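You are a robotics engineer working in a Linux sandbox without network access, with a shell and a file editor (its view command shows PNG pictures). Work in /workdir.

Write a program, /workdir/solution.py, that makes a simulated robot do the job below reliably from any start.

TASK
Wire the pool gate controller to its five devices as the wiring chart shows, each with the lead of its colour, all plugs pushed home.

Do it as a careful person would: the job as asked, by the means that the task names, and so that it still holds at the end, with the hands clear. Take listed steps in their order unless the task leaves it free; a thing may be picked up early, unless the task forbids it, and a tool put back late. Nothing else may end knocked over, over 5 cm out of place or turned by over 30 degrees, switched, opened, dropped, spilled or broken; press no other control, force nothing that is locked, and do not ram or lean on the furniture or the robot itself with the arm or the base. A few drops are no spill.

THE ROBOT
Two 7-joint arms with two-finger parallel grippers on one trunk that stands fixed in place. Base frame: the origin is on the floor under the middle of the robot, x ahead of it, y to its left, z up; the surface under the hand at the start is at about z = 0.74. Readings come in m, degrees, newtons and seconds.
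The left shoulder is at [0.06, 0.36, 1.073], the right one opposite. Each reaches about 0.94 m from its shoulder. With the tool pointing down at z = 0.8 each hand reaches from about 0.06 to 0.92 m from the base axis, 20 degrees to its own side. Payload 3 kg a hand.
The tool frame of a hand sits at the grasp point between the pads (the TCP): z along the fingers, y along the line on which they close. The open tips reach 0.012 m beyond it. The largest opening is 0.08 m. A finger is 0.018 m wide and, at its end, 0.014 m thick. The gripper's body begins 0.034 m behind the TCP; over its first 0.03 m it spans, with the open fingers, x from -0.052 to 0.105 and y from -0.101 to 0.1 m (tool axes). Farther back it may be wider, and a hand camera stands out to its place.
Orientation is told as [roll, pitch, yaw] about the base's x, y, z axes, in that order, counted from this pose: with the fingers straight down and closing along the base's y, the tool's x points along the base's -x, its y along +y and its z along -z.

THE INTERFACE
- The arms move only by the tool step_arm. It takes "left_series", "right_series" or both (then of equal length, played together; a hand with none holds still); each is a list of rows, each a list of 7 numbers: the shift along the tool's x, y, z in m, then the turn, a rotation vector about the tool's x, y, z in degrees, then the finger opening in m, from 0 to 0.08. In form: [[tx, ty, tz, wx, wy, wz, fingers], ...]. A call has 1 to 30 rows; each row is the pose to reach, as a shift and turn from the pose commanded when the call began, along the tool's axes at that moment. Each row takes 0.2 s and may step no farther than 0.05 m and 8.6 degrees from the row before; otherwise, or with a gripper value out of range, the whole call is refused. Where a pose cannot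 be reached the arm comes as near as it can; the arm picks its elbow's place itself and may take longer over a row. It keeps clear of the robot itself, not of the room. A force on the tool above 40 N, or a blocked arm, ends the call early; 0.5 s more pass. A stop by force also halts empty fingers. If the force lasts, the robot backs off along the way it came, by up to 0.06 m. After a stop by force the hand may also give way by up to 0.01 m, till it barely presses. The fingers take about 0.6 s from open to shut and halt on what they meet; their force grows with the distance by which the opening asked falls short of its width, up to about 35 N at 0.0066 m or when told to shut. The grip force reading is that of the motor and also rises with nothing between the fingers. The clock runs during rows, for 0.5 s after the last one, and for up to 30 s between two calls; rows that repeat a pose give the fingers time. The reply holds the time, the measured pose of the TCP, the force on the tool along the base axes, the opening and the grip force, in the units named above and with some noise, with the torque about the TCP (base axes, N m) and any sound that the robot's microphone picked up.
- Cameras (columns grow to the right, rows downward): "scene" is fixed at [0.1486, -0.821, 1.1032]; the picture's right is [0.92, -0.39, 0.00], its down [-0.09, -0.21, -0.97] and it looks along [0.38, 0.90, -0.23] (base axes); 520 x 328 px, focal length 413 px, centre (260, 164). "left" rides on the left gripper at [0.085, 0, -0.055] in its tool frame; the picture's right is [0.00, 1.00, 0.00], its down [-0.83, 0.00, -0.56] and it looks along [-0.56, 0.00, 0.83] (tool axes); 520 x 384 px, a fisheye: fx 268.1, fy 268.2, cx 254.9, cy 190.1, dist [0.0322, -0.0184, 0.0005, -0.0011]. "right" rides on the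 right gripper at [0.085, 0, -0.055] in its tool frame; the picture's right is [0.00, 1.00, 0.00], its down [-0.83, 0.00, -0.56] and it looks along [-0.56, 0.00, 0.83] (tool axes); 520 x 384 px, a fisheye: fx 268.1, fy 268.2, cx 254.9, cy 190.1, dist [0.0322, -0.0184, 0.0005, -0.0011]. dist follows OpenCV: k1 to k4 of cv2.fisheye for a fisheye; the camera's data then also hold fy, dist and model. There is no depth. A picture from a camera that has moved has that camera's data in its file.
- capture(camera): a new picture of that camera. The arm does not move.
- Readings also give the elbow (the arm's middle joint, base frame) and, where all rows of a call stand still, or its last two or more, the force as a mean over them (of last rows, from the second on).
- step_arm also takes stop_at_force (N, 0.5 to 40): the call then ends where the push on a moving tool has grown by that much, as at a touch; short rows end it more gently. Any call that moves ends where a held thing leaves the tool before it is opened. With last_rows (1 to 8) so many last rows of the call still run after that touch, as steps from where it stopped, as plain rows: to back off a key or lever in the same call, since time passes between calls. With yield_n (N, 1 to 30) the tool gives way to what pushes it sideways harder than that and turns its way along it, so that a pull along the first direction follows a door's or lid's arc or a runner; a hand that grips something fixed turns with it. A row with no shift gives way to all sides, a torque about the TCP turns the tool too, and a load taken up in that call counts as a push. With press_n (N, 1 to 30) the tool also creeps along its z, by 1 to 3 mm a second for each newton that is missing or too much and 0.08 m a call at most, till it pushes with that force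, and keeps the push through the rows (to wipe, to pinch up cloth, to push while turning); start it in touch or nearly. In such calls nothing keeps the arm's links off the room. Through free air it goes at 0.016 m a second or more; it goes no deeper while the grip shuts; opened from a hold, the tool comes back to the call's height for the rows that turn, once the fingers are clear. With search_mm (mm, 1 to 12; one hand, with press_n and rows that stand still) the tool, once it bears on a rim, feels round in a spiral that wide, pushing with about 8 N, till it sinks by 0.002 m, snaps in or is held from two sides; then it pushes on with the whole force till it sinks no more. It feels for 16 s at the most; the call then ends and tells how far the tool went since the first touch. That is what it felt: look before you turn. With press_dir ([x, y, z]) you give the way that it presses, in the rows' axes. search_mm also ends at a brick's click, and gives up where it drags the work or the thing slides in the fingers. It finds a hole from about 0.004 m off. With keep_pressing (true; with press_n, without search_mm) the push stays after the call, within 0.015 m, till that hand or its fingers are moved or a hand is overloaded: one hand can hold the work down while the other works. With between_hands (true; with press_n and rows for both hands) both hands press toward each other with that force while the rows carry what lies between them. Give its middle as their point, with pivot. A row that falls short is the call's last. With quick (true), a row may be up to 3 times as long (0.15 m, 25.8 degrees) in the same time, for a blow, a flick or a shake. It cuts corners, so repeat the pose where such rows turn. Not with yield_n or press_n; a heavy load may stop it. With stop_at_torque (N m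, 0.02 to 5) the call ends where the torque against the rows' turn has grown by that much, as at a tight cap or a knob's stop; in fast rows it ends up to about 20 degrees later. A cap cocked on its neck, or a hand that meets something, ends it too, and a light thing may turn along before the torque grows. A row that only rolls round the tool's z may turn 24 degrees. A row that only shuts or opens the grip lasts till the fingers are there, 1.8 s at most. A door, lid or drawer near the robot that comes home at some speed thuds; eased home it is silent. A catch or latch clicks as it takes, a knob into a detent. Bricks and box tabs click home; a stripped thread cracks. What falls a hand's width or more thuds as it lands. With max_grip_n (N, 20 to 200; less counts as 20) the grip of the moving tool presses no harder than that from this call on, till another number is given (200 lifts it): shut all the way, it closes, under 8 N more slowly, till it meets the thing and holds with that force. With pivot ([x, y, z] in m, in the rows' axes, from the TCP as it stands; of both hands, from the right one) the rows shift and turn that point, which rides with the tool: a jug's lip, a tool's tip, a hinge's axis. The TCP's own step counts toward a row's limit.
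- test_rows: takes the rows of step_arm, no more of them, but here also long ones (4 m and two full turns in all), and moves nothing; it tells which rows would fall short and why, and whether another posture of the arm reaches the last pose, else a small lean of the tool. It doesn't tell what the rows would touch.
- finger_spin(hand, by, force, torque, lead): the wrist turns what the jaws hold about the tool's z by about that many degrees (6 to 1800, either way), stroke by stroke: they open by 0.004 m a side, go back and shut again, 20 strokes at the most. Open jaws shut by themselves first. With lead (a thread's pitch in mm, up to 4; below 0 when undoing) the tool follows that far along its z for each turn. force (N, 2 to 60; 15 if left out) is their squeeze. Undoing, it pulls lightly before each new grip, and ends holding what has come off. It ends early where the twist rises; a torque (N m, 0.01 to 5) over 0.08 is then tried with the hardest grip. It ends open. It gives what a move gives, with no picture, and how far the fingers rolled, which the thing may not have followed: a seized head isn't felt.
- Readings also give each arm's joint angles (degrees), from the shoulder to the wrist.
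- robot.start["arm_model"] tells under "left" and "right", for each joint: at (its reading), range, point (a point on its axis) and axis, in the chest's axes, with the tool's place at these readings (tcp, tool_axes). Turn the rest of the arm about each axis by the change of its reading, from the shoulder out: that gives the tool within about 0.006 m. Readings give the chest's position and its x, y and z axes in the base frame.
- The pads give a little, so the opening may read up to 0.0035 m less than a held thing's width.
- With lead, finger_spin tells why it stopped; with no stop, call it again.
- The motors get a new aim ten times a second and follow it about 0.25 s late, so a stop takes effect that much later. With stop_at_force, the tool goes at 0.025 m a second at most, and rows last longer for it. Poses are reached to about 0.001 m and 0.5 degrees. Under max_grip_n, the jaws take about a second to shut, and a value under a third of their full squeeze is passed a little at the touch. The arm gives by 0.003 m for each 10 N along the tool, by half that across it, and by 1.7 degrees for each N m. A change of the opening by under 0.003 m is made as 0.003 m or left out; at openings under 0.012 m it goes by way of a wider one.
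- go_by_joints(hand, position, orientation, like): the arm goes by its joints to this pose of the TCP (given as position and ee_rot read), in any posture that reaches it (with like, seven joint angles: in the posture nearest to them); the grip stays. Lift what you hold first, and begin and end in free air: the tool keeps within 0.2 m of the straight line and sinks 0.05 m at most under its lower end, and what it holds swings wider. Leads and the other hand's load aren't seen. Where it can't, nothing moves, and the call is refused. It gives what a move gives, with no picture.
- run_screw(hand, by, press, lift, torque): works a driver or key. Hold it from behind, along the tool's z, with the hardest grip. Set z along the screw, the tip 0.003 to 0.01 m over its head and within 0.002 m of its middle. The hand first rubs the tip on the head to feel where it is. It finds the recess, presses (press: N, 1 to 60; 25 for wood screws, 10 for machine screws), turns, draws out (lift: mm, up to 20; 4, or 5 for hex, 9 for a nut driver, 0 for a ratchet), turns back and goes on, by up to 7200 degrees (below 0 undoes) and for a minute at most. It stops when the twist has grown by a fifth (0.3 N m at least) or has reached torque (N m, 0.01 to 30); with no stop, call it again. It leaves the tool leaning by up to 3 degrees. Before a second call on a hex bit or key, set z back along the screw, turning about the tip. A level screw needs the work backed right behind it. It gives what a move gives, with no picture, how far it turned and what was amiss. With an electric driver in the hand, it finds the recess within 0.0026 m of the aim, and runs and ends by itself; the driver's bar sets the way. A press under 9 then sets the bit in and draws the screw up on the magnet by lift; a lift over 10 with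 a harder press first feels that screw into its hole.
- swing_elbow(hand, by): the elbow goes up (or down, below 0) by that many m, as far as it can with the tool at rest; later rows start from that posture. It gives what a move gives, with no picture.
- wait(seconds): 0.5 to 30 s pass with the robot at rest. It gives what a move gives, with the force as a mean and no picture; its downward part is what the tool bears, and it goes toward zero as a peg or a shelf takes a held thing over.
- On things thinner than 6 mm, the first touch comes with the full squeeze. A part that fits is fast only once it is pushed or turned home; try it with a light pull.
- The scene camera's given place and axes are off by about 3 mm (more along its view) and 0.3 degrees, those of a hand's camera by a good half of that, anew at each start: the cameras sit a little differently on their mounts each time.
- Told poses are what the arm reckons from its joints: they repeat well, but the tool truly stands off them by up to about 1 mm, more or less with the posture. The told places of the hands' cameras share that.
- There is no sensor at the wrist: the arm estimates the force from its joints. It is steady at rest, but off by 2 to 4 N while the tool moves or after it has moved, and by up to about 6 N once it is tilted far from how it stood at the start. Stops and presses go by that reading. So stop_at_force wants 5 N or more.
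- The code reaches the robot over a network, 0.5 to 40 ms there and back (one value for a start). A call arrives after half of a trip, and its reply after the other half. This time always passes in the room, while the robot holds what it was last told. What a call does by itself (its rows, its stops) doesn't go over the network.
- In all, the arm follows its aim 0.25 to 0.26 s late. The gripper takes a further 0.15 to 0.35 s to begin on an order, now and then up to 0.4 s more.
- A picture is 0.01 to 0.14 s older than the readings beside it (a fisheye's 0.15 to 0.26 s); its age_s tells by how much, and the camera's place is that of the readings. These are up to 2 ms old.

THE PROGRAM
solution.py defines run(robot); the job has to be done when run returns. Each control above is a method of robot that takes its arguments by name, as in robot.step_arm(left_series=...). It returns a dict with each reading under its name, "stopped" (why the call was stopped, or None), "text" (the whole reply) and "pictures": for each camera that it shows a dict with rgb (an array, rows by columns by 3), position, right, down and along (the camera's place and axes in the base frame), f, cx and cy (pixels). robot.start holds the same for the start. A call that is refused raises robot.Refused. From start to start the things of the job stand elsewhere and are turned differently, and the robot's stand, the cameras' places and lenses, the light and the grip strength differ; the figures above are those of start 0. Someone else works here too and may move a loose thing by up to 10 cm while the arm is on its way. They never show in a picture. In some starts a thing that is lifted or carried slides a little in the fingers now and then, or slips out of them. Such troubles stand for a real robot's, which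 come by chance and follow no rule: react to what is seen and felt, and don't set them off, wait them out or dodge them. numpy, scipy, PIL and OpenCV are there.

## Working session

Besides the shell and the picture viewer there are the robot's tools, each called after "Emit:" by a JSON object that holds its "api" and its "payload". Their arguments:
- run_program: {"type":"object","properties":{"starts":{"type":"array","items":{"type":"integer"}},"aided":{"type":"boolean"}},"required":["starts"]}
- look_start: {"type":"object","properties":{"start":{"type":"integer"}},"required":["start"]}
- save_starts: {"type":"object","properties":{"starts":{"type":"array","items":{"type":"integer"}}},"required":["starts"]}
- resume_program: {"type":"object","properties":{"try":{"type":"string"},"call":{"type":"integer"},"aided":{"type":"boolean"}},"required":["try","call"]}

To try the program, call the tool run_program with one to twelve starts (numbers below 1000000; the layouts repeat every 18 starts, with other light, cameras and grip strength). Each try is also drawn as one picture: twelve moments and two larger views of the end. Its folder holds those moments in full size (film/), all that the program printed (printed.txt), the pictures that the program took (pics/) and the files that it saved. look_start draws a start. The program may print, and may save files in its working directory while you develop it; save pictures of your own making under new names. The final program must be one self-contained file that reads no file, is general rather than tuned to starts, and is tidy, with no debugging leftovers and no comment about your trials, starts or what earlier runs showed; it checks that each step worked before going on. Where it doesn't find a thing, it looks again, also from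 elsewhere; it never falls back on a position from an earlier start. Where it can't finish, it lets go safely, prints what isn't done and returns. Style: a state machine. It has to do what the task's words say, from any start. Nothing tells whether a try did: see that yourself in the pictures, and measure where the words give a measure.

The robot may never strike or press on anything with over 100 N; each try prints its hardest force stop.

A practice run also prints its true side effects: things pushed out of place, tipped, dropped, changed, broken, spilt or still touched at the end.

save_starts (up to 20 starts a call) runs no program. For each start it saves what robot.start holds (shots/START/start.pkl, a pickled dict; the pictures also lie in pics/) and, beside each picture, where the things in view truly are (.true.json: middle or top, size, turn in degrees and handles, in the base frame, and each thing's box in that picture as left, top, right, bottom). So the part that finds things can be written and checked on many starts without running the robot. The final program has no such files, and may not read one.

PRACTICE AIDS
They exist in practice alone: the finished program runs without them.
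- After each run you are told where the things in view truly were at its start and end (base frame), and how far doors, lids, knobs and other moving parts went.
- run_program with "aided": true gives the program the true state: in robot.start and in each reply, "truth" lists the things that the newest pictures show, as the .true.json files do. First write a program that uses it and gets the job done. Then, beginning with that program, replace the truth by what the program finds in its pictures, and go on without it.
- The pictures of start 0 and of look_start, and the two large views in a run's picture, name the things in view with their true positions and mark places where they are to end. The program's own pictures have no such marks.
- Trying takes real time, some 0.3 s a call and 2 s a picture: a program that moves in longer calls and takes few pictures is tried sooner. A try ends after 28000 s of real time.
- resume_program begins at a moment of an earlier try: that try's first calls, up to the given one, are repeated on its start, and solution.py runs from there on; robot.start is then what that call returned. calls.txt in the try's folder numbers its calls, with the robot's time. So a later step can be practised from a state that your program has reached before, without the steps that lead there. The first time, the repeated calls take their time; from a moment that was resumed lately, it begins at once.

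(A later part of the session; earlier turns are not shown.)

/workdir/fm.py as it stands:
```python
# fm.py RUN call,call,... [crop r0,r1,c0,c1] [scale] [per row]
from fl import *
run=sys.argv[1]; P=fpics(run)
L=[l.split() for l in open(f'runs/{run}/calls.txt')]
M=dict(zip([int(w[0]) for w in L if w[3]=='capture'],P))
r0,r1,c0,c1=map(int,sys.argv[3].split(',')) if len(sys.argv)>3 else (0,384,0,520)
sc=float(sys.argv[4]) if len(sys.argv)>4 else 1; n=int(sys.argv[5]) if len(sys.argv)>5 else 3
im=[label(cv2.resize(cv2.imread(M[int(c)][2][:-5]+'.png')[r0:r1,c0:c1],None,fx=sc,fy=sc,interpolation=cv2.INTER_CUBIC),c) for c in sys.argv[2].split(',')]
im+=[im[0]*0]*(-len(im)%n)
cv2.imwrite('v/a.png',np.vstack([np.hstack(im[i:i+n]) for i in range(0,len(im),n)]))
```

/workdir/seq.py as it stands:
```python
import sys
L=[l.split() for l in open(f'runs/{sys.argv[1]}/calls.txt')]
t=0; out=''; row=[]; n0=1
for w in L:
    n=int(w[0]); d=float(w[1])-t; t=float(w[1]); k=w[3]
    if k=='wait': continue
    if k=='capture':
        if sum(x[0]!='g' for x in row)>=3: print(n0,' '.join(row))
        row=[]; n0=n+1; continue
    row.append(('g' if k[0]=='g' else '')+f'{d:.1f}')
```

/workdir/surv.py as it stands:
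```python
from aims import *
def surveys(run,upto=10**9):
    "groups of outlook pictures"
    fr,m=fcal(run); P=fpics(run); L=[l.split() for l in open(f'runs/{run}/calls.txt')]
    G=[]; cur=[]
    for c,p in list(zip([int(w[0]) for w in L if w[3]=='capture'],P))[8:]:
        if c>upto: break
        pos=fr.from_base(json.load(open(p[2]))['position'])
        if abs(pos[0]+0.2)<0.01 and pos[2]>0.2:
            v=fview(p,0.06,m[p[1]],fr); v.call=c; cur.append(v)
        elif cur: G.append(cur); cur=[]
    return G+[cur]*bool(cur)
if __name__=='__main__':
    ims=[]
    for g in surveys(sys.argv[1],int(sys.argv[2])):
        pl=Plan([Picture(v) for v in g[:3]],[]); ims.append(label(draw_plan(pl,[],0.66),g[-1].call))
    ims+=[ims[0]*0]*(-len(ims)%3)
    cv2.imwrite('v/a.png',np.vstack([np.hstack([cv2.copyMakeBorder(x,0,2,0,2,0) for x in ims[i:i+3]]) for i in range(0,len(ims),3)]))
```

Emit:
{"api": "run_program", "payload": {"starts": [119,112,120,122,123,125,126,127,129,130,135,137]}}

```text
start 119: the program ran to its end; ended at 1597 s after 988 calls; force stops 1, the hardest at 40 N; side effects: none; picture: runs/050_start119/film.png
truly, at the start (base frame, m): blue gate lead middle [0.755, 0.175, 0.743]; blue plug middle [0.751, 0.463, 0.747], turned 1.0 degrees; blue plug middle [0.758, -0.112, 0.747], turned -179.0 degrees; red gate lead middle [0.725, 0.0, 0.743]; red plug middle [0.723, 0.286, 0.747], turned 1.0 degrees; red plug middle [0.728, -0.285, 0.747], turned -179.0 degrees; green gate lead middle [0.662, -0.013, 0.743]; green plug middle [0.677, 0.274, 0.747], turned -2.0 degrees; green plug middle [0.649, -0.301, 0.747], turned 177.0 degrees; orange gate lead middle [0.687, 0.224, 0.743]; orange plug middle [0.663, 0.508, 0.747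], turned 5.0 degrees; orange plug middle [0.71, -0.061, 0.747], turned -175.0 degrees; yellow gate lead middle [0.621, 0.114, 0.743]; yellow plug middle [0.634, 0.401, 0.747], turned -3.0 degrees; yellow plug middle [0.607, -0.173, 0.747], turned 177.0 degrees
truly, at the end (base frame, m): blue gate lead middle [0.676, 0.189, 0.758]; blue plug middle [0.792, 0.315, 0.79], turned -90.0 degrees; blue plug middle [0.792, 0.01, 0.79], turned -91.0 degrees; red gate lead middle [0.695, 0.238, 0.773]; red plug middle [0.791, 0.435, 0.79], turned 123.0 degrees; red plug middle [0.791, 0.145, 0.79], turned 89.0 degrees; green gate lead middle [0.696, 0.022, 0.759]; green plug middle [0.793, 0.19, 0.79], turned -90.0 degrees; green plug middle [0.793, -0.11, 0.79], turned -90.0 degrees; orange gate lead middle [0.701, -0.022, 0.764]; orange plug middle [0.791, 0.055, 0.79], turned -90.0 degrees; orange plug middle [0.791, -0.195, 0.79], turned -90.0 degrees; yellow gate lead middle [0.703, -0.051, 0.759]; yellow plug middle [0.792, 0.1, 0.79], turned -90.0 degrees; yellow plug middle [0.792, -0.275, 0.79], turned -90.0 degrees
grasp: the jaws closed on more than the lead
All ten plugs are home.

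start 112: the program ran to its end; ended at 1299 s after 771 calls; force stops 1, the hardest at 40 N; side effects: none; picture: runs/050_start112/film.png
truly, at the start (base frame, m): blue gate lead middle [0.631, 0.15, 0.743]; blue plug middle [0.602, 0.436, 0.747], turned 6.0 degrees; blue plug middle [0.661, -0.136, 0.747], turned -174.0 degrees; red gate lead middle [0.607, -0.069, 0.744]; red plug middle [0.657, 0.21, 0.747], turned -3.0 degrees; red plug middle [0.538, -0.343, 0.747], turned 174.0 degrees; green gate lead middle [0.592, -0.11, 0.744]; green plug middle [0.571, 0.176, 0.747], turned 1.0 degrees; green plug middle [0.628, -0.396, 0.747], turned -174.0 degrees; orange gate lead middle [0.591, 0.021, 0.744]; orange plug middle [0.633, 0.302, 0.748], turned -8.0 degrees; orange plug middle [0.562, -0.26, 0.747], turned -175.0 degrees; yellow gate lead middle [0.509, 0.094, 0.743]; yellow plug middle [0.496, 0.381, 0.747], turned 3.0 degrees; yellow plug middle [0.521, -0.193, 0.747], turned -177.0 degrees
truly, at the end (base frame, m): blue gate lead middle [0.573, 0.089, 0.76]; blue plug middle [0.692, 0.215, 0.79], turned -90.0 degrees; blue plug middle [0.693, -0.089, 0.79], turned -90.0 degrees; red gate lead middle [0.56, 0.197, 0.761]; red plug middle [0.691, 0.045, 0.79], turned 100.0 degrees; green gate lead middle [0.59, -0.1, 0.765]; green plug middle [0.693, 0.09, 0.79], turned -90.0 degrees; green plug middle [0.693, -0.21, 0.79], turned -90.0 degrees; orange gate lead middle [0.582, -0.118, 0.759]; orange plug middle [0.691, -0.044, 0.79], turned -91.0 degrees; orange plug middle [0.691, -0.294, 0.79], turned -91.0 degrees; yellow gate lead middle [0.576, -0.186, 0.763]; yellow plug middle [0.693, 0.0, 0.79], turned -90.0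 degrees; yellow plug middle [0.693, -0.374, 0.79], turned -90.0 degrees
All ten plugs are home.

start 120: the program ran to its end; ended at 1320 s after 900 calls; force stops 0; side effects: pg orange lead a on the floor; pg orange lead b on the floor; picture: runs/050_start120/film.png
truly, at the start (base frame, m): blue gate lead middle [0.507, 0.017, 0.743]; blue plug middle [0.507, 0.304, 0.747], turned 0.0 degrees; blue plug middle [0.507, -0.271, 0.747], turned -180.0 degrees; red gate lead middle [0.612, -0.01, 0.743]; red plug middle [0.593, 0.275, 0.747], turned 0.0 degrees; red plug middle [0.632, -0.295, 0.747], turned -176.0 degrees; green gate lead middle [0.466, -0.066, 0.744]; green plug middle [0.446, 0.219, 0.747], turned 4.0 degrees; green plug middle [0.475, -0.353, 0.747], turned -178.0 degrees; orange gate lead middle [0.586, -0.13, 0.743]; orange plug middle [0.632, 0.15, 0.748], turned -23.0 degrees; orange plug middle [0.57, -0.415, 0.747], turned 177.0 degrees; yellow gate lead middle [0.476, 0.088, 0.744]; yellow plug middle [0.483, 0.375, 0.747], turned -2.0 degrees; yellow plug middle [0.447, -0.192, 0.748], turned 160.0 degrees
truly, at the end (base frame, m): blue gate lead middle [0.514, 0.009, 0.761]; blue plug middle [0.642, 0.165, 0.79], turned -90.0 degrees; blue plug middle [0.642, -0.139, 0.79], turned -90.0 degrees; red gate lead middle [0.512, 0.145, 0.759]; red plug middle [0.641, 0.285, 0.79], turned -90.0 degrees; red plug middle [0.641, -0.005, 0.79], turned -90.0 degrees; green gate lead middle [0.54, -0.102, 0.761]; green plug middle [0.643, 0.04, 0.79], turned -90.0 degrees; green plug middle [0.643, -0.26, 0.79], turned -90.0 degrees; yellow gate lead middle [0.556, -0.212, 0.772]; yellow plug middle [0.643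, -0.05, 0.79], turned -90.0 degrees; yellow plug middle [0.643, -0.425, 0.79], turned -90.0 degrees
carry: the plug did not come along
Not plugged in: orange lead at gate strike, orange lead at STRIKE

start 122: the program ran to its end; ended at 1082 s after 652 calls; force stops 0; side effects: none; picture: runs/050_start122/film.png
truly, at the start (base frame, m): blue gate lead middle [0.554, 0.143, 0.743]; blue plug middle [0.53, 0.428, 0.747], turned 1.0 degrees; blue plug middle [0.584, -0.143, 0.747], turned -175.0 degrees; red gate lead middle [0.522, -0.069, 0.743]; red plug middle [0.567, 0.208, 0.747], turned -22.0 degrees; red plug middle [0.503, -0.352, 0.747], turned 175.0 degrees; green gate lead middle [0.382, -0.081, 0.743]; green plug middle [0.37, 0.207, 0.747], turned 3.0 degrees; green plug middle [0.396, -0.369, 0.747], turned -177.0 degrees; orange gate lead middle [0.541, 0.032, 0.745]; orange plug middle [0.568, 0.311, 0.747], turned -12.0 degrees; orange plug middle [0.496, -0.247, 0.747], turned 172.0 degrees; yellow gate lead middle [0.398, 0.019, 0.743]; yellow plug middle [0.388, 0.307, 0.747], turned 2.0 degrees; yellow plug middle [0.407, -0.268, 0.747], turned -178.0 degrees
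truly, at the end (base frame, m): blue gate lead middle [0.482, 0.081, 0.762]; blue plug middle [0.592, 0.215, 0.79], turned -90.0 degrees; blue plug middle [0.592, -0.09, 0.79], turned -90.0 degrees; red gate lead middle [0.464, 0.2, 0.759]; red plug middle [0.591, 0.045, 0.79], turned -89.0 degrees; green gate lead middle [0.469, -0.076, 0.76]; green plug middle [0.593, 0.09, 0.79], turned -90.0 degrees; green plug middle [0.593, -0.21, 0.79], turned -90.0 degrees; orange gate lead middle [0.483, -0.117, 0.761]; orange plug middle [0.591, -0.045, 0.79], turned -91.0 degrees; orange plug middle [0.591, -0.295, 0.79], turned -91.0 degrees; yellow gate lead middle [0.477, -0.183, 0.76]; yellow plug middle [0.592, 0.0, 0.79], turned -90.0 degrees; yellow plug middle [0.593, -0.375, 0.79], turned -90.0 degrees
All ten plugs are home.

start 123: the program ran to its end; ended at 3371 s after 2049 calls; force stops 0; side effects: none; picture: runs/050_start123/film.png
truly, at the start (base frame, m): blue gate lead middle [0.598, 0.113, 0.743]; blue plug middle [0.638, 0.397, 0.748], turned -17.0 degrees; blue plug middle [0.575, -0.174, 0.747], turned 175.0 degrees; red gate lead middle [0.682, 0.084, 0.743]; red plug middle [0.713, 0.368, 0.747], turned -6.0 degrees; red plug middle [0.651, -0.2, 0.747], turned 174.0 degrees; green gate lead middle [0.536, 0.129, 0.743]; green plug middle [0.547, 0.416, 0.747], turned -2.0 degrees; green plug middle [0.527, -0.159, 0.747], turned 178.0 degrees; orange gate lead middle [0.617, 0.22, 0.743]; orange plug middle [0.61, 0.505, 0.747], turned -1.0 degrees; orange plug middle [0.625, -0.066, 0.747], turned -178.0 degrees; yellow gate lead middle [0.654, 0.284, 0.743]; yellow plug middle [0.65, 0.571, 0.747], turned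 1.0 degrees; yellow plug middle [0.657, -0.004, 0.747], turned -179.0 degrees
truly, at the end (base frame, m): blue gate lead middle [0.622, 0.197, 0.76]; blue plug middle [0.742, 0.365, 0.79], turned -90.0 degrees; blue plug middle [0.742, 0.06, 0.79], turned -90.0 degrees; red gate lead middle [0.564, 0.411, 0.75]; red plug middle [0.74, 0.486, 0.79], turned -91.0 degrees; red plug middle [0.55, 0.184, 0.748], turned 166.0 degrees; green gate lead middle [0.625, 0.077, 0.759]; green plug middle [0.743, 0.24, 0.79], turned -90.0 degrees; green plug middle [0.743, -0.06, 0.79], turned -90.0 degrees; orange gate lead middle [0.632, 0.032, 0.761]; orange plug middle [0.741, 0.106, 0.79], turned -91.0 degrees; orange plug middle [0.741, -0.144, 0.79], turned -91.0 degrees; yellow gate lead middle [0.628, -0.04, 0.759]; yellow plug middle [0.742, 0.15, 0.79], turned -90.0 degrees; yellow plug middle [0.743, -0.225, 0.79], turned -90.0 degrees
grasp: the lead did not come up
grasp: the lead did not come up
Not plugged in: red lead at POWER

start 125: the program ran to its end; ended at 1488 s after 889 calls; force stops 0; side effects: none; picture: runs/050_start125/film.png
truly, at the start (base frame, m): blue gate lead middle [0.483, 0.047, 0.743]; blue plug middle [0.493, 0.323, 0.747], turned -24.0 degrees; blue plug middle [0.505, -0.237, 0.747], turned 180.0 degrees; red gate lead middle [0.633, 0.127, 0.743]; red plug middle [0.641, 0.413, 0.747], turned -2.0 degrees; red plug middle [0.626, -0.158, 0.747], turned 178.0 degrees; green gate lead middle [0.416, -0.012, 0.743]; green plug middle [0.425, 0.276, 0.747], turned -2.0 degrees; green plug middle [0.408, -0.3, 0.747], turned 178.0 degrees; orange gate lead middle [0.564, 0.14, 0.743]; orange plug middle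 [0.599, 0.423, 0.747], turned -7.0 degrees; orange plug middle [0.528, -0.144, 0.747], turned 173.0 degrees; yellow gate lead middle [0.494, 0.197, 0.744]; yellow plug middle [0.521, 0.482, 0.747], turned -5.0 degrees; yellow plug middle [0.485, -0.088, 0.747], turned 180.0 degrees
truly, at the end (base frame, m): blue gate lead middle [0.551, 0.092, 0.76]; blue plug middle [0.642, 0.265, 0.79], turned -90.0 degrees; blue plug middle [0.642, -0.04, 0.79], turned -90.0 degrees; red gate lead middle [0.521, 0.259, 0.765]; red plug middle [0.641, 0.385, 0.79], turned 81.0 degrees; red plug middle [0.641, 0.095, 0.79], turned 91.0 degrees; green gate lead middle [0.551, 0.014, 0.757]; green plug middle [0.643, 0.14, 0.79], turned -90.0 degrees; green plug middle [0.643, -0.16, 0.79], turned -90.0 degrees; orange gate lead middle [0.552, -0.052, 0.764]; orange plug middle [0.641, 0.005, 0.79], turned 74.0 degrees; orange plug middle [0.641, -0.245, 0.79], turned 101.0 degrees; yellow gate lead middle [0.533, -0.141, 0.76]; yellow plug middle [0.642, 0.05, 0.79], turned -90.0 degrees; yellow plug middle [0.643, -0.325, 0.79], turned -90.0 degrees
All ten plugs are home.

start 126: the program ran to its end; ended at 1137 s after 682 calls; force stops 0; side effects: none; picture: runs/050_start126/film.png
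truly, at the start (base frame, m): blue gate lead middle [0.571, 0.082, 0.743]; blue plug middle [0.593, 0.368, 0.747], turned -5.0 degrees; blue plug middle [0.548, -0.203, 0.748], turned 178.0 degrees; red gate lead middle [0.504, 0.004, 0.744]; red plug middle [0.542, 0.286, 0.747], turned -7.0 degrees; red plug middle [0.487, -0.28, 0.747], turned 170.0 degrees; green gate lead middle [0.377, 0.017, 0.743]; green plug middle [0.356, 0.304, 0.747], turned 4.0 degrees; green plug middle [0.399, -0.271, 0.747], turned -176.0 degrees; orange gate lead middle [0.53, 0.013, 0.743]; orange plug middle [0.455, 0.285, 0.747], turned 24.0 degrees; orange plug middle [0.567, -0.268, 0.747], turned -174.0 degrees; yellow gate lead middle [0.529, 0.202, 0.744]; yellow plug middle [0.464, 0.479, 0.747], turned 16.0 degrees; yellow plug middle [0.587, -0.074, 0.747], turned 178.0 degrees
truly, at the end (base frame, m): blue gate lead middle [0.479, 0.092, 0.759]; blue plug middle [0.592, 0.265, 0.79], turned -90.0 degrees; blue plug middle [0.592, -0.04, 0.79], turned -90.0 degrees; red gate lead middle [0.46, 0.24, 0.759]; red plug middle [0.591, 0.095, 0.79], turned -90.0 degrees; green gate lead middle [0.478, 0.013, 0.758]; green plug middle [0.593, 0.14, 0.79], turned -90.0 degrees; green plug middle [0.593, -0.16, 0.79], turned -90.0 degrees; orange gate lead middle [0.504, -0.051, 0.762]; orange plug middle [0.591, 0.005, 0.79], turned -90.0 degrees; orange plug middle [0.591, -0.245, 0.79], turned -90.0 degrees; yellow gate lead middle [0.485, -0.124, 0.759]; yellow plug middle [0.592, 0.05, 0.79], turned -90.0 degrees; yellow plug middle [0.593, -0.325, 0.79], turned -90.0 degrees
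All ten plugs are home.

start 127: the program ran to its end; ended at 1947 s after 1280 calls; force stops 0; side effects: none; picture: runs/050_start127/film.png
truly, at the start (base frame, m): blue gate lead middle [0.607, 0.048, 0.743]; blue plug middle [0.602, 0.333, 0.747], turned 0.0 degrees; blue plug middle [0.608, -0.237, 0.747], turned -176.0 degrees; red gate lead middle [0.73, -0.016, 0.743]; red plug middle [0.726, 0.27, 0.747], turned 1.0 degrees; red plug middle [0.735, -0.301, 0.747], turned -179.0 degrees; green gate lead middle [0.616, -0.082, 0.744]; green plug middle [0.547, 0.189, 0.747], turned 6.0 degrees; green plug middle [0.649, -0.362, 0.747], turned -177.0 degrees; orange gate lead middle [0.659, 0.04, 0.743]; orange plug middle [0.67, 0.325, 0.747], turned -3.0 degrees; orange plug middle [0.649, -0.246, 0.747], turned 178.0 degrees; yellow gate lead middle [0.639, 0.129, 0.744]; yellow plug middle [0.671, 0.415, 0.747], turned -13.0 degrees; yellow plug middle [0.573, -0.148, 0.747], turned 157.0 degrees
truly, at the end (base frame, m): blue gate lead middle [0.633, 0.04, 0.76]; blue plug middle [0.742, 0.215, 0.79], turned -90.0 degrees; blue plug middle [0.742, -0.089, 0.789], turned -90.0 degrees; red gate lead middle [0.621, 0.202, 0.762]; red plug middle [0.741, 0.335, 0.79], turned -90.0 degrees; red plug middle [0.741, 0.045, 0.791], turned 22.0 degrees; green gate lead middle [0.643, -0.039, 0.761]; green plug middle [0.743, 0.09, 0.79], turned -90.0 degrees; green plug middle [0.743, -0.21, 0.79], turned -90.0 degrees; orange gate lead middle [0.647, -0.103, 0.763]; orange plug middle [0.741, -0.044, 0.79], turned -146.0 degrees; orange plug middle [0.74, -0.294, 0.79], turned -57.0 degrees; yellow gate lead middle [0.656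, -0.148, 0.763]; yellow plug middle [0.742, 0.0, 0.79], turned -90.0 degrees; yellow plug middle [0.743, -0.375, 0.79], turned -90.0 degrees
lay: no free spot for the plug
lay: the lead did not come along
All ten plugs are home.

start 129: the program ran to its end; ended at 3923 s after 2539 calls; force stops 3, the hardest at 40 N; side effects: none; picture: runs/050_start129/film.png
truly, at the start (base frame, m): blue gate lead middle [0.725, 0.032, 0.744]; blue plug middle [0.716, 0.318, 0.747], turned 3.0 degrees; blue plug middle [0.717, -0.252, 0.747], turned -173.0 degrees; red gate lead middle [0.665, -0.056, 0.744]; red plug middle [0.695, 0.228, 0.748], turned -5.0 degrees; red plug middle [0.636, -0.34, 0.747], turned 174.0 degrees; green gate lead middle [0.546, -0.088, 0.743]; green plug middle [0.518, 0.199, 0.747], turned 6.0 degrees; green plug middle [0.577, -0.374, 0.747], turned -174.0 degrees; orange gate lead middle [0.719, 0.104, 0.745]; orange plug middle [0.696, 0.387, 0.747], turned 3.0 degrees; orange plug middle [0.734, -0.18, 0.747], turned -179.0 degrees; yellow gate lead middle [0.679, 0.217, 0.743]; yellow plug middle [0.629, 0.5, 0.747], turned 10.0 degrees; yellow plug middle [0.743, -0.061, 0.75], turned -166.0 degrees
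truly, at the end (base frame, m): blue gate lead middle [0.663, 0.094, 0.783]; blue plug middle [0.742, 0.266, 0.79], turned -91.0 degrees; blue plug middle [0.742, -0.039, 0.79], turned -93.0 degrees; red gate lead middle [0.65, 0.175, 0.754]; red plug middle [0.737, 0.384, 0.79], turned -87.0 degrees; red plug middle [0.647, 0.139, 0.747], turned -45.0 degrees; green gate lead middle [0.654, 0.001, 0.765]; green plug middle [0.743, 0.14, 0.79], turned -89.0 degrees; green plug middle [0.743, -0.159, 0.79], turned -91.0 degrees; orange gate lead middle [0.581, -0.109, 0.753]; orange plug middle [0.624, -0.186, 0.751], turned 81.0 degrees; orange plug middle [0.581, 0.061, 0.75], turned 63.0 degrees; yellow gate lead middle [0.629, -0.127, 0.772]; yellow plug middle [0.742, 0.051, 0.79], turned -90.0 degrees; yellow plug middle [0.742, -0.324, 0.79], turned -92.0 degrees
grasp: the jaws closed on more than the lead
grasp: a finger came down on something
take: the plug is not where it seemed to be
carry: the plug did not come along
carry: the plug did not come along
grasp: a finger came down on something
grasp: the jaws closed on more than the lead
grasp: the jaws closed on more than the lead
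grasp: the jaws closed on more than the lead
grasp: the jaws closed on more than the lead
grasp: the jaws closed on more than the lead
grasp: the jaws closed on more than the lead
grasp: the jaws closed on nothing
grasp: the jaws closed on more than the lead
Not plugged in: red lead at POWER, orange lead at STRIKE

start 130: the program ran to its end; ended at 3398 s after 2136 calls; force stops 0; side effects: none; picture: runs/050_start130/film.png
truly, at the start (base frame, m): blue gate lead middle [0.631, 0.15, 0.743]; blue plug middle [0.602, 0.436, 0.747], turned 6.0 degrees; blue plug middle [0.661, -0.136, 0.747], turned -174.0 degrees; red gate lead middle [0.607, -0.069, 0.744]; red plug middle [0.657, 0.21, 0.747], turned -3.0 degrees; red plug middle [0.538, -0.343, 0.747], turned 174.0 degrees; green gate lead middle [0.592, -0.11, 0.744]; green plug middle [0.571, 0.176, 0.747], turned 1.0 degrees; green plug middle [0.628, -0.396, 0.747], turned -174.0 degrees; orange gate lead middle [0.591, 0.021, 0.744]; orange plug middle [0.633, 0.302, 0.748], turned -8.0 degrees; orange plug middle [0.561, -0.26, 0.747], turned -175.0 degrees; yellow gate lead middle [0.509, 0.094, 0.743]; yellow plug middle [0.496, 0.381, 0.747], turned 3.0 degrees; yellow plug middle [0.521, -0.193, 0.747], turned -177.0 degrees
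truly, at the end (base frame, m): blue gate lead middle [0.59, 0.051, 0.758]; blue plug middle [0.692, 0.215, 0.79], turned -91.0 degrees; blue plug middle [0.692, -0.09, 0.79], turned -89.0 degrees; red gate lead middle [0.587, 0.16, 0.763]; red plug middle [0.69, 0.335, 0.789], turned 172.0 degrees; red plug middle [0.689, 0.044, 0.791], turned -110.0 degrees; green gate lead middle [0.582, -0.06, 0.767]; green plug middle [0.693, 0.09, 0.79], turned -89.0 degrees; green plug middle [0.693, -0.21, 0.79], turned -90.0 degrees; orange gate lead middle [0.573, -0.115, 0.775]; orange plug middle [0.595, 0.03, 0.756], turned -31.0 degrees; orange plug middle [0.69, -0.294, 0.791], turned 130.0 degrees; yellow gate lead middle [0.577, -0.188, 0.76]; yellow plug middle [0.692, 0.0, 0.79], turned -90.0 degrees; yellow plug middle [0.692, -0.375, 0.79], turned -90.0 degrees
lay: the lead did not come along
grasp: the jaws closed on more than the lead
grasp: the jaws closed on more than the lead
grasp: the jaws closed on more than the lead
grasp: the jaws closed on more than the lead
grasp: the jaws closed on more than the lead
grasp: the jaws closed on more than the lead
grasp: the jaws closed on more than the lead
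grasp: the jaws closed on more than the lead
stretch: the plug did not come along
grasp: a finger came down on something
grasp: the jaws closed on nothing
grasp: the jaws closed on more than the lead
reseat: the jaws closed on nothing
reseat: the jaws closed on nothing
lay: the lead did not come along
take: the plug is not where it seemed to be
grasp: the jaws closed on nothing
Not plugged in: orange lead at STRIKE

start 135: the program ran to its end; ended at 1377 s after 814 calls; force stops 0; side effects: none; picture: runs/050_start135/film.png
truly, at the start (base frame, m): blue gate lead middle [0.609, 0.024, 0.744]; blue plug middle [0.586, 0.31, 0.747], turned -5.0 degrees; blue plug middle [0.639, -0.262, 0.747], turned -175.0 degrees; red gate lead middle [0.68, -0.074, 0.743]; red plug middle [0.646, 0.209, 0.748], turned 18.0 degrees; red plug middle [0.684, -0.36, 0.747], turned 179.0 degrees; green gate lead middle [0.529, -0.025, 0.743]; green plug middle [0.531, 0.263, 0.747], turned 0.0 degrees; green plug middle [0.527, -0.313, 0.747], turned 180.0 degrees; orange gate lead middle [0.688, 0.213, 0.743]; orange plug middle [0.735, 0.495, 0.747], turned -10.0 degrees; orange plug middle [0.668, -0.07, 0.747], turned -177.0 degrees; yellow gate lead middle [0.596, 0.11, 0.743]; yellow plug middle [0.616, 0.397, 0.747], turned -3.0 degrees; yellow plug middle [0.574, -0.176, 0.747], turned 176.0 degrees
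truly, at the end (base frame, m): blue gate lead middle [0.632, 0.097, 0.763]; blue plug middle [0.742, 0.265, 0.79], turned -90.0 degrees; blue plug middle [0.742, -0.04, 0.79], turned -89.0 degrees; red gate lead middle [0.618, 0.248, 0.758]; red plug middle [0.74, 0.386, 0.791], turned -91.0 degrees; red plug middle [0.741, 0.095, 0.79], turned -90.0 degrees; green gate lead middle [0.643, 0.023, 0.767]; green plug middle [0.743, 0.14, 0.79], turned -116.0 degrees; green plug middle [0.743, -0.16, 0.79], turned -90.0 degrees; orange gate lead middle [0.66, -0.048, 0.765]; orange plug middle [0.741, 0.005, 0.79], turned -90.0 degrees; orange plug middle [0.741, -0.245, 0.79], turned -90.0 degrees; yellow gate lead middle [0.657, -0.099, 0.764]; yellow plug middle [0.742, 0.051, 0.79], turned 89.0 degrees; yellow plug middle [0.743, -0.325, 0.79], turned -90.0 degrees
All ten plugs are home.

start 137: the program ran to its end; ended at 1306 s after 791 calls; force stops 1, the hardest at 40 N; side effects: none; picture: runs/050_start137/film.png
truly, at the start (base frame, m): blue gate lead middle [0.755, 0.175, 0.743]; blue plug middle [0.751, 0.463, 0.747], turned 1.0 degrees; blue plug middle [0.758, -0.112, 0.747], turned -179.0 degrees; red gate lead middle [0.725, 0.0, 0.743]; red plug middle [0.723, 0.286, 0.747], turned 1.0 degrees; red plug middle [0.728, -0.285, 0.747], turned -179.0 degrees; green gate lead middle [0.662, -0.013, 0.743]; green plug middle [0.677, 0.274, 0.747], turned -2.0 degrees; green plug middle [0.649, -0.301, 0.747], turned 177.0 degrees; orange gate lead middle [0.687, 0.224, 0.743]; orange plug middle [0.663, 0.508, 0.747], turned 5.0 degrees; orange plug middle [0.71, -0.061, 0.747], turned -175.0 degrees; yellow gate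 lead middle [0.621, 0.114, 0.743]; yellow plug middle [0.634, 0.401, 0.747], turned -3.0 degrees; yellow plug middle [0.607, -0.173, 0.747], turned 177.0 degrees
truly, at the end (base frame, m): blue gate lead middle [0.666, 0.176, 0.759]; blue plug middle [0.792, 0.315, 0.79], turned -90.0 degrees; blue plug middle [0.792, 0.01, 0.79], turned -91.0 degrees; red gate lead middle [0.666, 0.299, 0.756]; red plug middle [0.791, 0.435, 0.79], turned -90.0 degrees; red plug middle [0.79, 0.145, 0.789], turned 4.0 degrees; green gate lead middle [0.68, 0.046, 0.757]; green plug middle [0.793, 0.19, 0.79], turned -90.0 degrees; green plug middle [0.793, -0.11, 0.79], turned -90.0 degrees; orange gate lead middle [0.688, -0.011, 0.763]; orange plug middle [0.791, 0.055, 0.79], turned -91.0 degrees; orange plug middle [0.791, -0.195, 0.79], turned -90.0 degrees; yellow gate lead middle [0.692, -0.058, 0.764]; yellow plug middle [0.792, 0.1, 0.79], turned -90.0 degrees; yellow plug middle [0.792, -0.275, 0.791], turned -90.0 degrees
grasp: the lead did not come up
All ten plugs are home.
```

```bash
cd /workdir; python3 seq.py 050_start123 | cut -c1-64 | awk 'NR>16' | head -48; python3 aims.py 050_start123 40 | tail -22
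```

```text
403 3.2 1.7 1.5 0.9 3.5 0.7 5.3 4.0 3.2
414 1.9 2.3 1.9 1.7 2.0 1.5 1.2
441 3.2 1.7 1.5 0.9 1.9 2.1 3.9 1.9 1.1 1.1 g2.3
467 3.0 1.7 1.5 0.9 3.7 0.7 3.1 0.7 3.5
478 1.9 2.3 1.9 1.7 1.9 1.5 1.3
501 3.0 1.7 1.5 0.9 3.7 0.7 4.0 6.5 3.5
512 1.6 2.3 1.9 1.7 2.2 1.5 1.9 g2.0 g2.6 g3.8 1.2
540 3.1 1.7 1.5 1.0 3.6 0.7 5.1 9.5 12.2 13.1 3.4
553 1.6 2.4 1.9 1.7 1.9 1.5 1.3
577 3.3 1.7 1.6 1.4 1.9 15.5 4.6 1.9 1.3 1.1 g0.7
601 3.0 1.7 1.5 1.0 1.9 6.0 0.7 1.9 1.3 1.2 g0.7
625 3.2 1.7 1.3 0.9 1.9 6.4 0.8 1.9 1.3 1.1 g0.7
649 3.1 1.7 1.6 0.9 1.9 5.9 0.7 1.9 1.3 1.1 g0.8
673 3.0 1.7 1.4 0.9 1.9 5.8 1.1 1.9 1.3 1.1 g0.7
697 2.9 1.7 1.6 0.9 1.9 5.0 1.2 1.9 1.3 1.1 g0.8
721 2.9 1.7 1.4 0.9 1.9 5.3 0.7 2.0 1.3 1.1 g0.7
745 3.0 1.7 1.3 0.9 1.9 5.7 1.0 1.9 1.2 1.1 g0.7
769 3.0 1.7 1.5 0.9 1.9 5.0 1.2 1.9 1.3 1.1 g0.7
793 3.0 1.7 1.5 1.0 1.9 5.6 0.7 1.9 1.3 1.1 g0.8
817 3.0 1.7 1.3 0.9 1.9 5.8 0.7 1.9 1.3 1.1 g0.8
841 3.0 1.7 1.3 0.9 1.9 5.8 0.7 1.9 1.1 1.2 g0.7
865 3.1 1.7 1.5 0.9 1.9 5.6 0.7 1.9 1.3 1.2 g0.7
889 3.0 1.7 1.4 0.9 1.9 5.8 0.7 1.9 1.1 1.1 g0.7
913 3.1 1.7 1.3 0.9 1.9 6.0 0.7 1.9 1.3 1.2 g0.7
937 3.1 1.7 1.5 0.9 2.0 6.0 0.7 1.9 1.3 1.1 g0.7
961 3.2 1.7 1.5 0.9 1.9 6.3 0.7 1.9 1.1 1.1 g0.7
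985 3.1 1.7 1.4 0.9 1.9 6.1 0.7 1.9 1.3 1.1 g0.8
1009 3.2 1.7 1.3 0.9 1.9 6.1 0.7 1.9 1.3 1.1 g0.8
1033 3.1 1.7 1.3 0.9 1.9 6.2 0.7 1.9 1.3 1.1 g0.7
1057 3.0 1.8 1.3 0.9 1.9 5.7 0.7 2.0 1.1 1.1 g0.7
1081 3.1 1.7 1.3 0.9 1.9 5.8 0.8 1.9 1.1 1.1 g0.7
1105 3.0 1.7 1.3 0.9 1.9 5.1 0.8 1.9 1.3 1.1 g0.7
1129 3.1 1.8 1.5 0.9 1.9 5.1 0.8 1.9 1.1 1.1 g0.7
1153 3.1 1.7 1.5 0.9 1.9 5.7 0.8 1.9 1.3 1.1 g0.7
1177 3.1 1.7 1.5 0.9 1.9 5.9 0.7 1.9 1.4 1.1 g0.7
1201 3.0 1.7 1.4 0.9 1.9 5.8 0.7 1.9 1.4 1.1 g0.7
1225 3.1 1.7 1.3 0.9 1.9 5.9 0.7 1.9 1.3 1.1 g0.7
1249 3.0 1.7 1.3 0.9 2.0 5.7 0.7 1.9 1.3 1.2 g0.7
1273 3.0 1.7 1.5 0.9 1.9 5.4 0.8 1.9 1.3 1.1 g0.7
1297 3.1 1.7 1.5 0.9 2.0 5.6 0.7 1.9 1.2 1.1 g0.7
1321 3.1 1.7 1.3 0.9 1.9 5.8 0.7 1.9 1.3 1.1 g0.8
1345 3.0 1.7 1.3 0.9 2.0 5.9 0.8 1.9 1.3 1.1 g0.7
1369 3.0 1.7 1.3 1.0 1.9 6.0 0.7 1.9 1.3 1.1 g0.8
1393 2.9 1.7 1.3 0.9 2.0 5.6 0.7 1.9 1.3 1.1 g0.7
1417 3.0 1.7 1.5 0.9 1.9 5.6 0.7 2.0 1.1 1.2 g0.8
1441 2.9 1.8 1.3 0.9 1.9 5.9 0.7 1.9 1.2 1.1 g0.7
1465 3.6 1.8 1.3 0.9 1.9 6.0 0.7 1.9 1.4 1.1 g0.7
1489 3.2 1.7 1.7 0.9 2.0 5.9 0.7 1.9 1.3 1.1 g0.7
0.718788459029023 27
176 exit but mean128 [ 0.2 -0.4  1.5 -2.4] share1.00 cov0.00
212 EXIT mean102 [ 1.4 -0.1  1.9 -1.5] share1.00 cov0.00
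246 card rea mean81 [ 0.5  0.  -3.6 -1.6] share1.00 cov0.00
281 network  mean140 [ 1.2 -0.5 -3.5 -1.7] share1.00 cov0.00
376 gate str mean123 [ 0.2 -0.6  0.9 -1.3] share1.00 cov0.00
413 READER mean129 [-0.  -0.6 -4.4  0.7] share1.00 cov0.00
477 NETWORK mean97 [ 0.9 -0.2  0.3 -1.3] share1.00 cov0.00
511 STRIKE mean92 [ 1.1 -0.2  0.2 -0.1] share1.00 cov0.00
552 power su mean102 [ -0.1  -0.2   2.3 -10.8] share1.00 cov0.00
```

```bash
cd /workdir && python3 surv.py 050_start120 520
```

```text
0.7355219225902236 28
```

View /workdir/v/a.png

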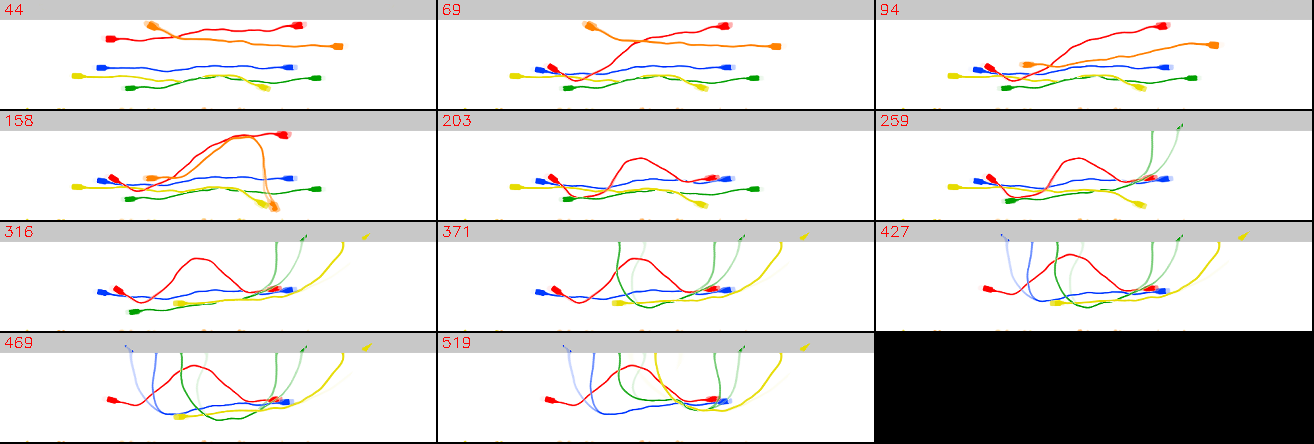

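```bash
cd /workdir && awk '$1>=556 && $1<=650 && $4=="capture"{printf "%s ",$1}' runs/050_start123/calls.txt; echo; python3 fm.py 050_start123 572,576,596,600,620,624 0,384,0,520 0.85 3; cp v/a.png v/b.png; python3 seq.py 050_start130 | cut -c1-64 | awk 'NR>6' | head -70
```

```text
561 564 569 572 576 589 593 596 600 613 617 620 624 637 641 644 648 
193 2.0 2.3 1.9 1.8 2.1 1.6 1.2
219 3.3 1.7 2.0 1.4 3.6 0.8 5.5 1.1 3.3
230 1.7 2.4 1.9 1.7 2.2 2.3 1.2
254 3.2 1.7 1.8 1.4 3.6 0.8 3.9 5.2 3.3
265 1.8 2.4 1.9 1.7 2.0 1.5 1.2
290 3.0 1.8 1.7 1.4 3.5 0.8 3.1 0.7 3.4
301 1.6 2.4 1.9 1.7 2.0 1.5 1.2
326 3.1 1.7 1.8 1.4 3.6 0.8 4.5 6.1 3.3
337 1.9 2.3 1.9 1.8 1.9 1.5 1.3
362 3.1 1.7 2.0 1.4 3.5 0.7 3.2 0.7 3.2
373 1.8 2.3 1.9 1.8 1.9 1.6 1.2
397 3.1 1.8 1.7 1.4 3.5 0.7 3.6 0.7 3.2
408 3.7 4.1 5.3 g2.0 1.4 1.5 1.3 1.3 3.2 1.3 1.5 1.3 g2.3 5.4 4.
426 1.9 2.3 1.9 1.8 2.1 1.7 1.2
450 3.1 1.7 2.2 0.9 2.0 0.8 3.3 1.4 1.2 0.7 1.7 1.3 1.0 g0.8
478 2.9 1.8 1.5 1.3 0.9 g0.8
498 3.0 1.8 1.7 1.3 0.9 g0.8
518 3.2 1.7 1.7 1.4 1.0 g0.8
538 3.0 1.7 1.7 1.2 0.9 g0.7
560 3.6 1.7 1.8 1.1 0.9 g0.7
580 3.2 1.7 1.5 1.4 0.9 g0.7
601 3.0 1.7 2.0 1.4 3.7 0.7 4.0 13.2 3.4
612 1.6 2.4 1.9 1.7 2.0 1.7 1.9 g2.3 g1.9 g2.7 g2.1 1.1
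641 3.9 1.7 1.9 1.3 1.0 g0.7
661 3.1 2.5 1.7 1.1 0.9 g0.8
681 3.2 1.7 5.8 1.9 0.9 2.3 1.9 1.1 1.1 1.5 g2.5 1.2
745 3.2 1.7 1.9 1.4 1.9 1.0 2.2 1.9 1.1 1.1 g0.8
770 3.1 1.7 1.9 1.0 3.6 0.8 1.1 0.7 3.4
781 1.9 2.3 2.0 1.9 1.9 1.9 1.8 2.1 1.7 1.2
809 3.0 1.8 1.9 1.4 3.7 0.7 4.7 2.1 3.4
820 1.6 2.4 1.9 1.7 2.2 1.5 1.2
845 3.5 2.0 2.3 0.9 1.9 g1.8 0.7 2.4 4.2 2.0 1.1 1.3 1.5 g1.6 g1
917 1.4 1.9 1.7 2.0 1.9 1.9 2.0 1.9 2.1 1.6 1.2
946 3.2 1.7 1.9 1.5 3.6 0.7 3.3 0.7 3.5
957 1.7 2.3 1.9 1.8 1.7 1.5 1.3
988 3.3 1.8 1.7 0.9 2.3 3.4 0.8 3.8 3.8 1.9 1.4 1.1 0.9 3.6 1.3 
1020 3.7 1.3 1.1 1.1 g0.8
1042 3.4 1.9 1.7 1.2 1.0 g1.1
1062 3.3 1.8 1.5 1.3 0.9 g0.8
1082 3.5 1.7 2.2 0.9 1.9 0.7 7.0 1.9 2.2 1.1 g0.8
1108 3.0 1.7 5.7 2.0 0.9 9.7 1.9 1.3 1.1 1.6 g2.7 g1.7 g1.6 g2.2
1205 1.3 2.0 1.3 1.9 1.9 1.9 2.0 1.9 2.2 1.5 1.2
1234 1.3 2.0 1.3 1.9 1.9 2.0 1.9 1.9 2.0 1.6 1.3
1270 1.3 1.9 1.4 1.1 0.9 g0.8
1299 1.4 1.9 1.3 1.2 0.9 g0.7
1321 4.2 1.7 2.3 1.4 1.9 0.7 6.5 2.0 1.3 1.1 g0.8
1347 3.4 1.7 2.2 0.9 1.9 0.9 3.7 2.0 1.1 1.1 g0.7
1372 3.4 1.7 1.9 0.9 3.5 0.8 5.0 0.8 9.5 2.0 1.3 1.1 8.2 3.4
1388 1.7 2.3 5.2 2.0 1.9 1.9 1.9 2.0 2.1 1.4 1.2
1453 3.7 1.7 1.7 1.0 1.9 3.5 2.9 1.9 1.4 1.1 g0.7
1479 3.4 1.7 2.2 1.4 1.9 g1.8 0.7 7.8 1.9 1.3 1.1 g1.8
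1526 5.7 1.8 2.4 1.4 1.9 0.8 3.8 1.9 1.3 1.1 g1.5
1552 3.3 1.7 2.0 0.9 3.6 0.7 5.6 2.0 3.4
1563 1.9 2.3 2.0 1.7 2.1 1.6 1.2
1595 3.6 1.7 2.2 0.9 2.0 g1.7 0.7 6.7 1.9 1.2 1.1 g1.7
1622 3.4 1.7 1.7 0.9 2.0 0.9 5.6 1.3 1.1 0.7 1.9 1.4 0.9 g1.5
1650 3.1 1.7 1.8 0.9 3.6 0.8 5.8 2.6 10.4 1.6 1.1 8.5 3.4
1665 1.6 2.4 1.9 1.7 2.0 1.6 1.2
1755 1.4 1.9 1.3 2.0 1.9 1.9 2.0 1.9 1.7 1.5 1.3
1805 2.1 1.9 1.3 2.0 1.9 1.9 2.0 1.9 2.2 1.5 1.2
1854 4.9 1.7 2.1 1.4 1.9 0.8 3.9 4.1 2.3 1.1 1.1 1.6 g2.0 g1.9 g
1922 3.3 1.7 1.8 1.4 3.6 1.4 3.8 1.8 10.7 2.5 12.3 3.5
1936 1.6 2.4 1.9 1.9 1.7 2.2 1.5 1.3
1963 3.1 1.7 2.0 0.9 3.5 0.7 2.6 0.8 3.3
1974 1.8 2.3 8.1 1.9 2.0 1.9 1.9 1.9 2.0 1.3 1.2
2009 3.6 1.8 2.4 1.4 1.9 0.8 6.9 2.0 1.3 1.1 g0.8
2038 3.2 1.7 1.7 1.5 3.5 0.7 2.3 0.8 3.3
2049 1.4 2.3 6.9 1.6 0.8
2056 1.9 2.3 2.0 1.9 1.7 2.2 1.5 1.2
2099 3.3 1.7 2.0 0.9 2.0 0.7 4.4 1.9 1.6 1.1 g0.8
```

View /workdir/v/b.png

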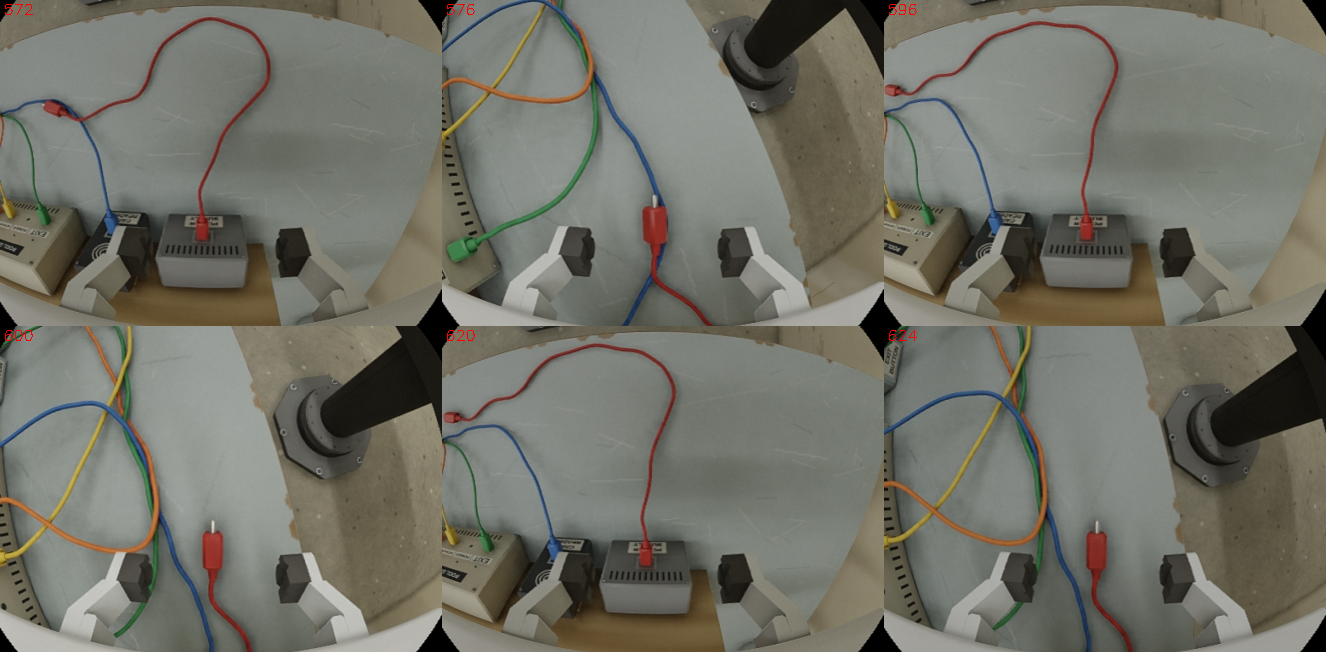

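```bash
cd /workdir && python3 seq.py 050_start129 | awk 'NF<=7{printf "%s,",$1-1}'; echo; python3 fm.py 050_start130 477,497,517,537,559,579,640,660,680,744,1041,1061 100,384,110,410 1.1 4; cp v/a.png v/b.png;  python3 fm.py 050_start129 $(python3 seq.py 050_start129 | awk 'NF<=7{printf "%s,",$1-1}' | sed 's/,$//') 100,384,110,410 1.1 4
```

```text
134,1207,1698,1849,2012,2068,2089,2110,2357,2404,2471,
```

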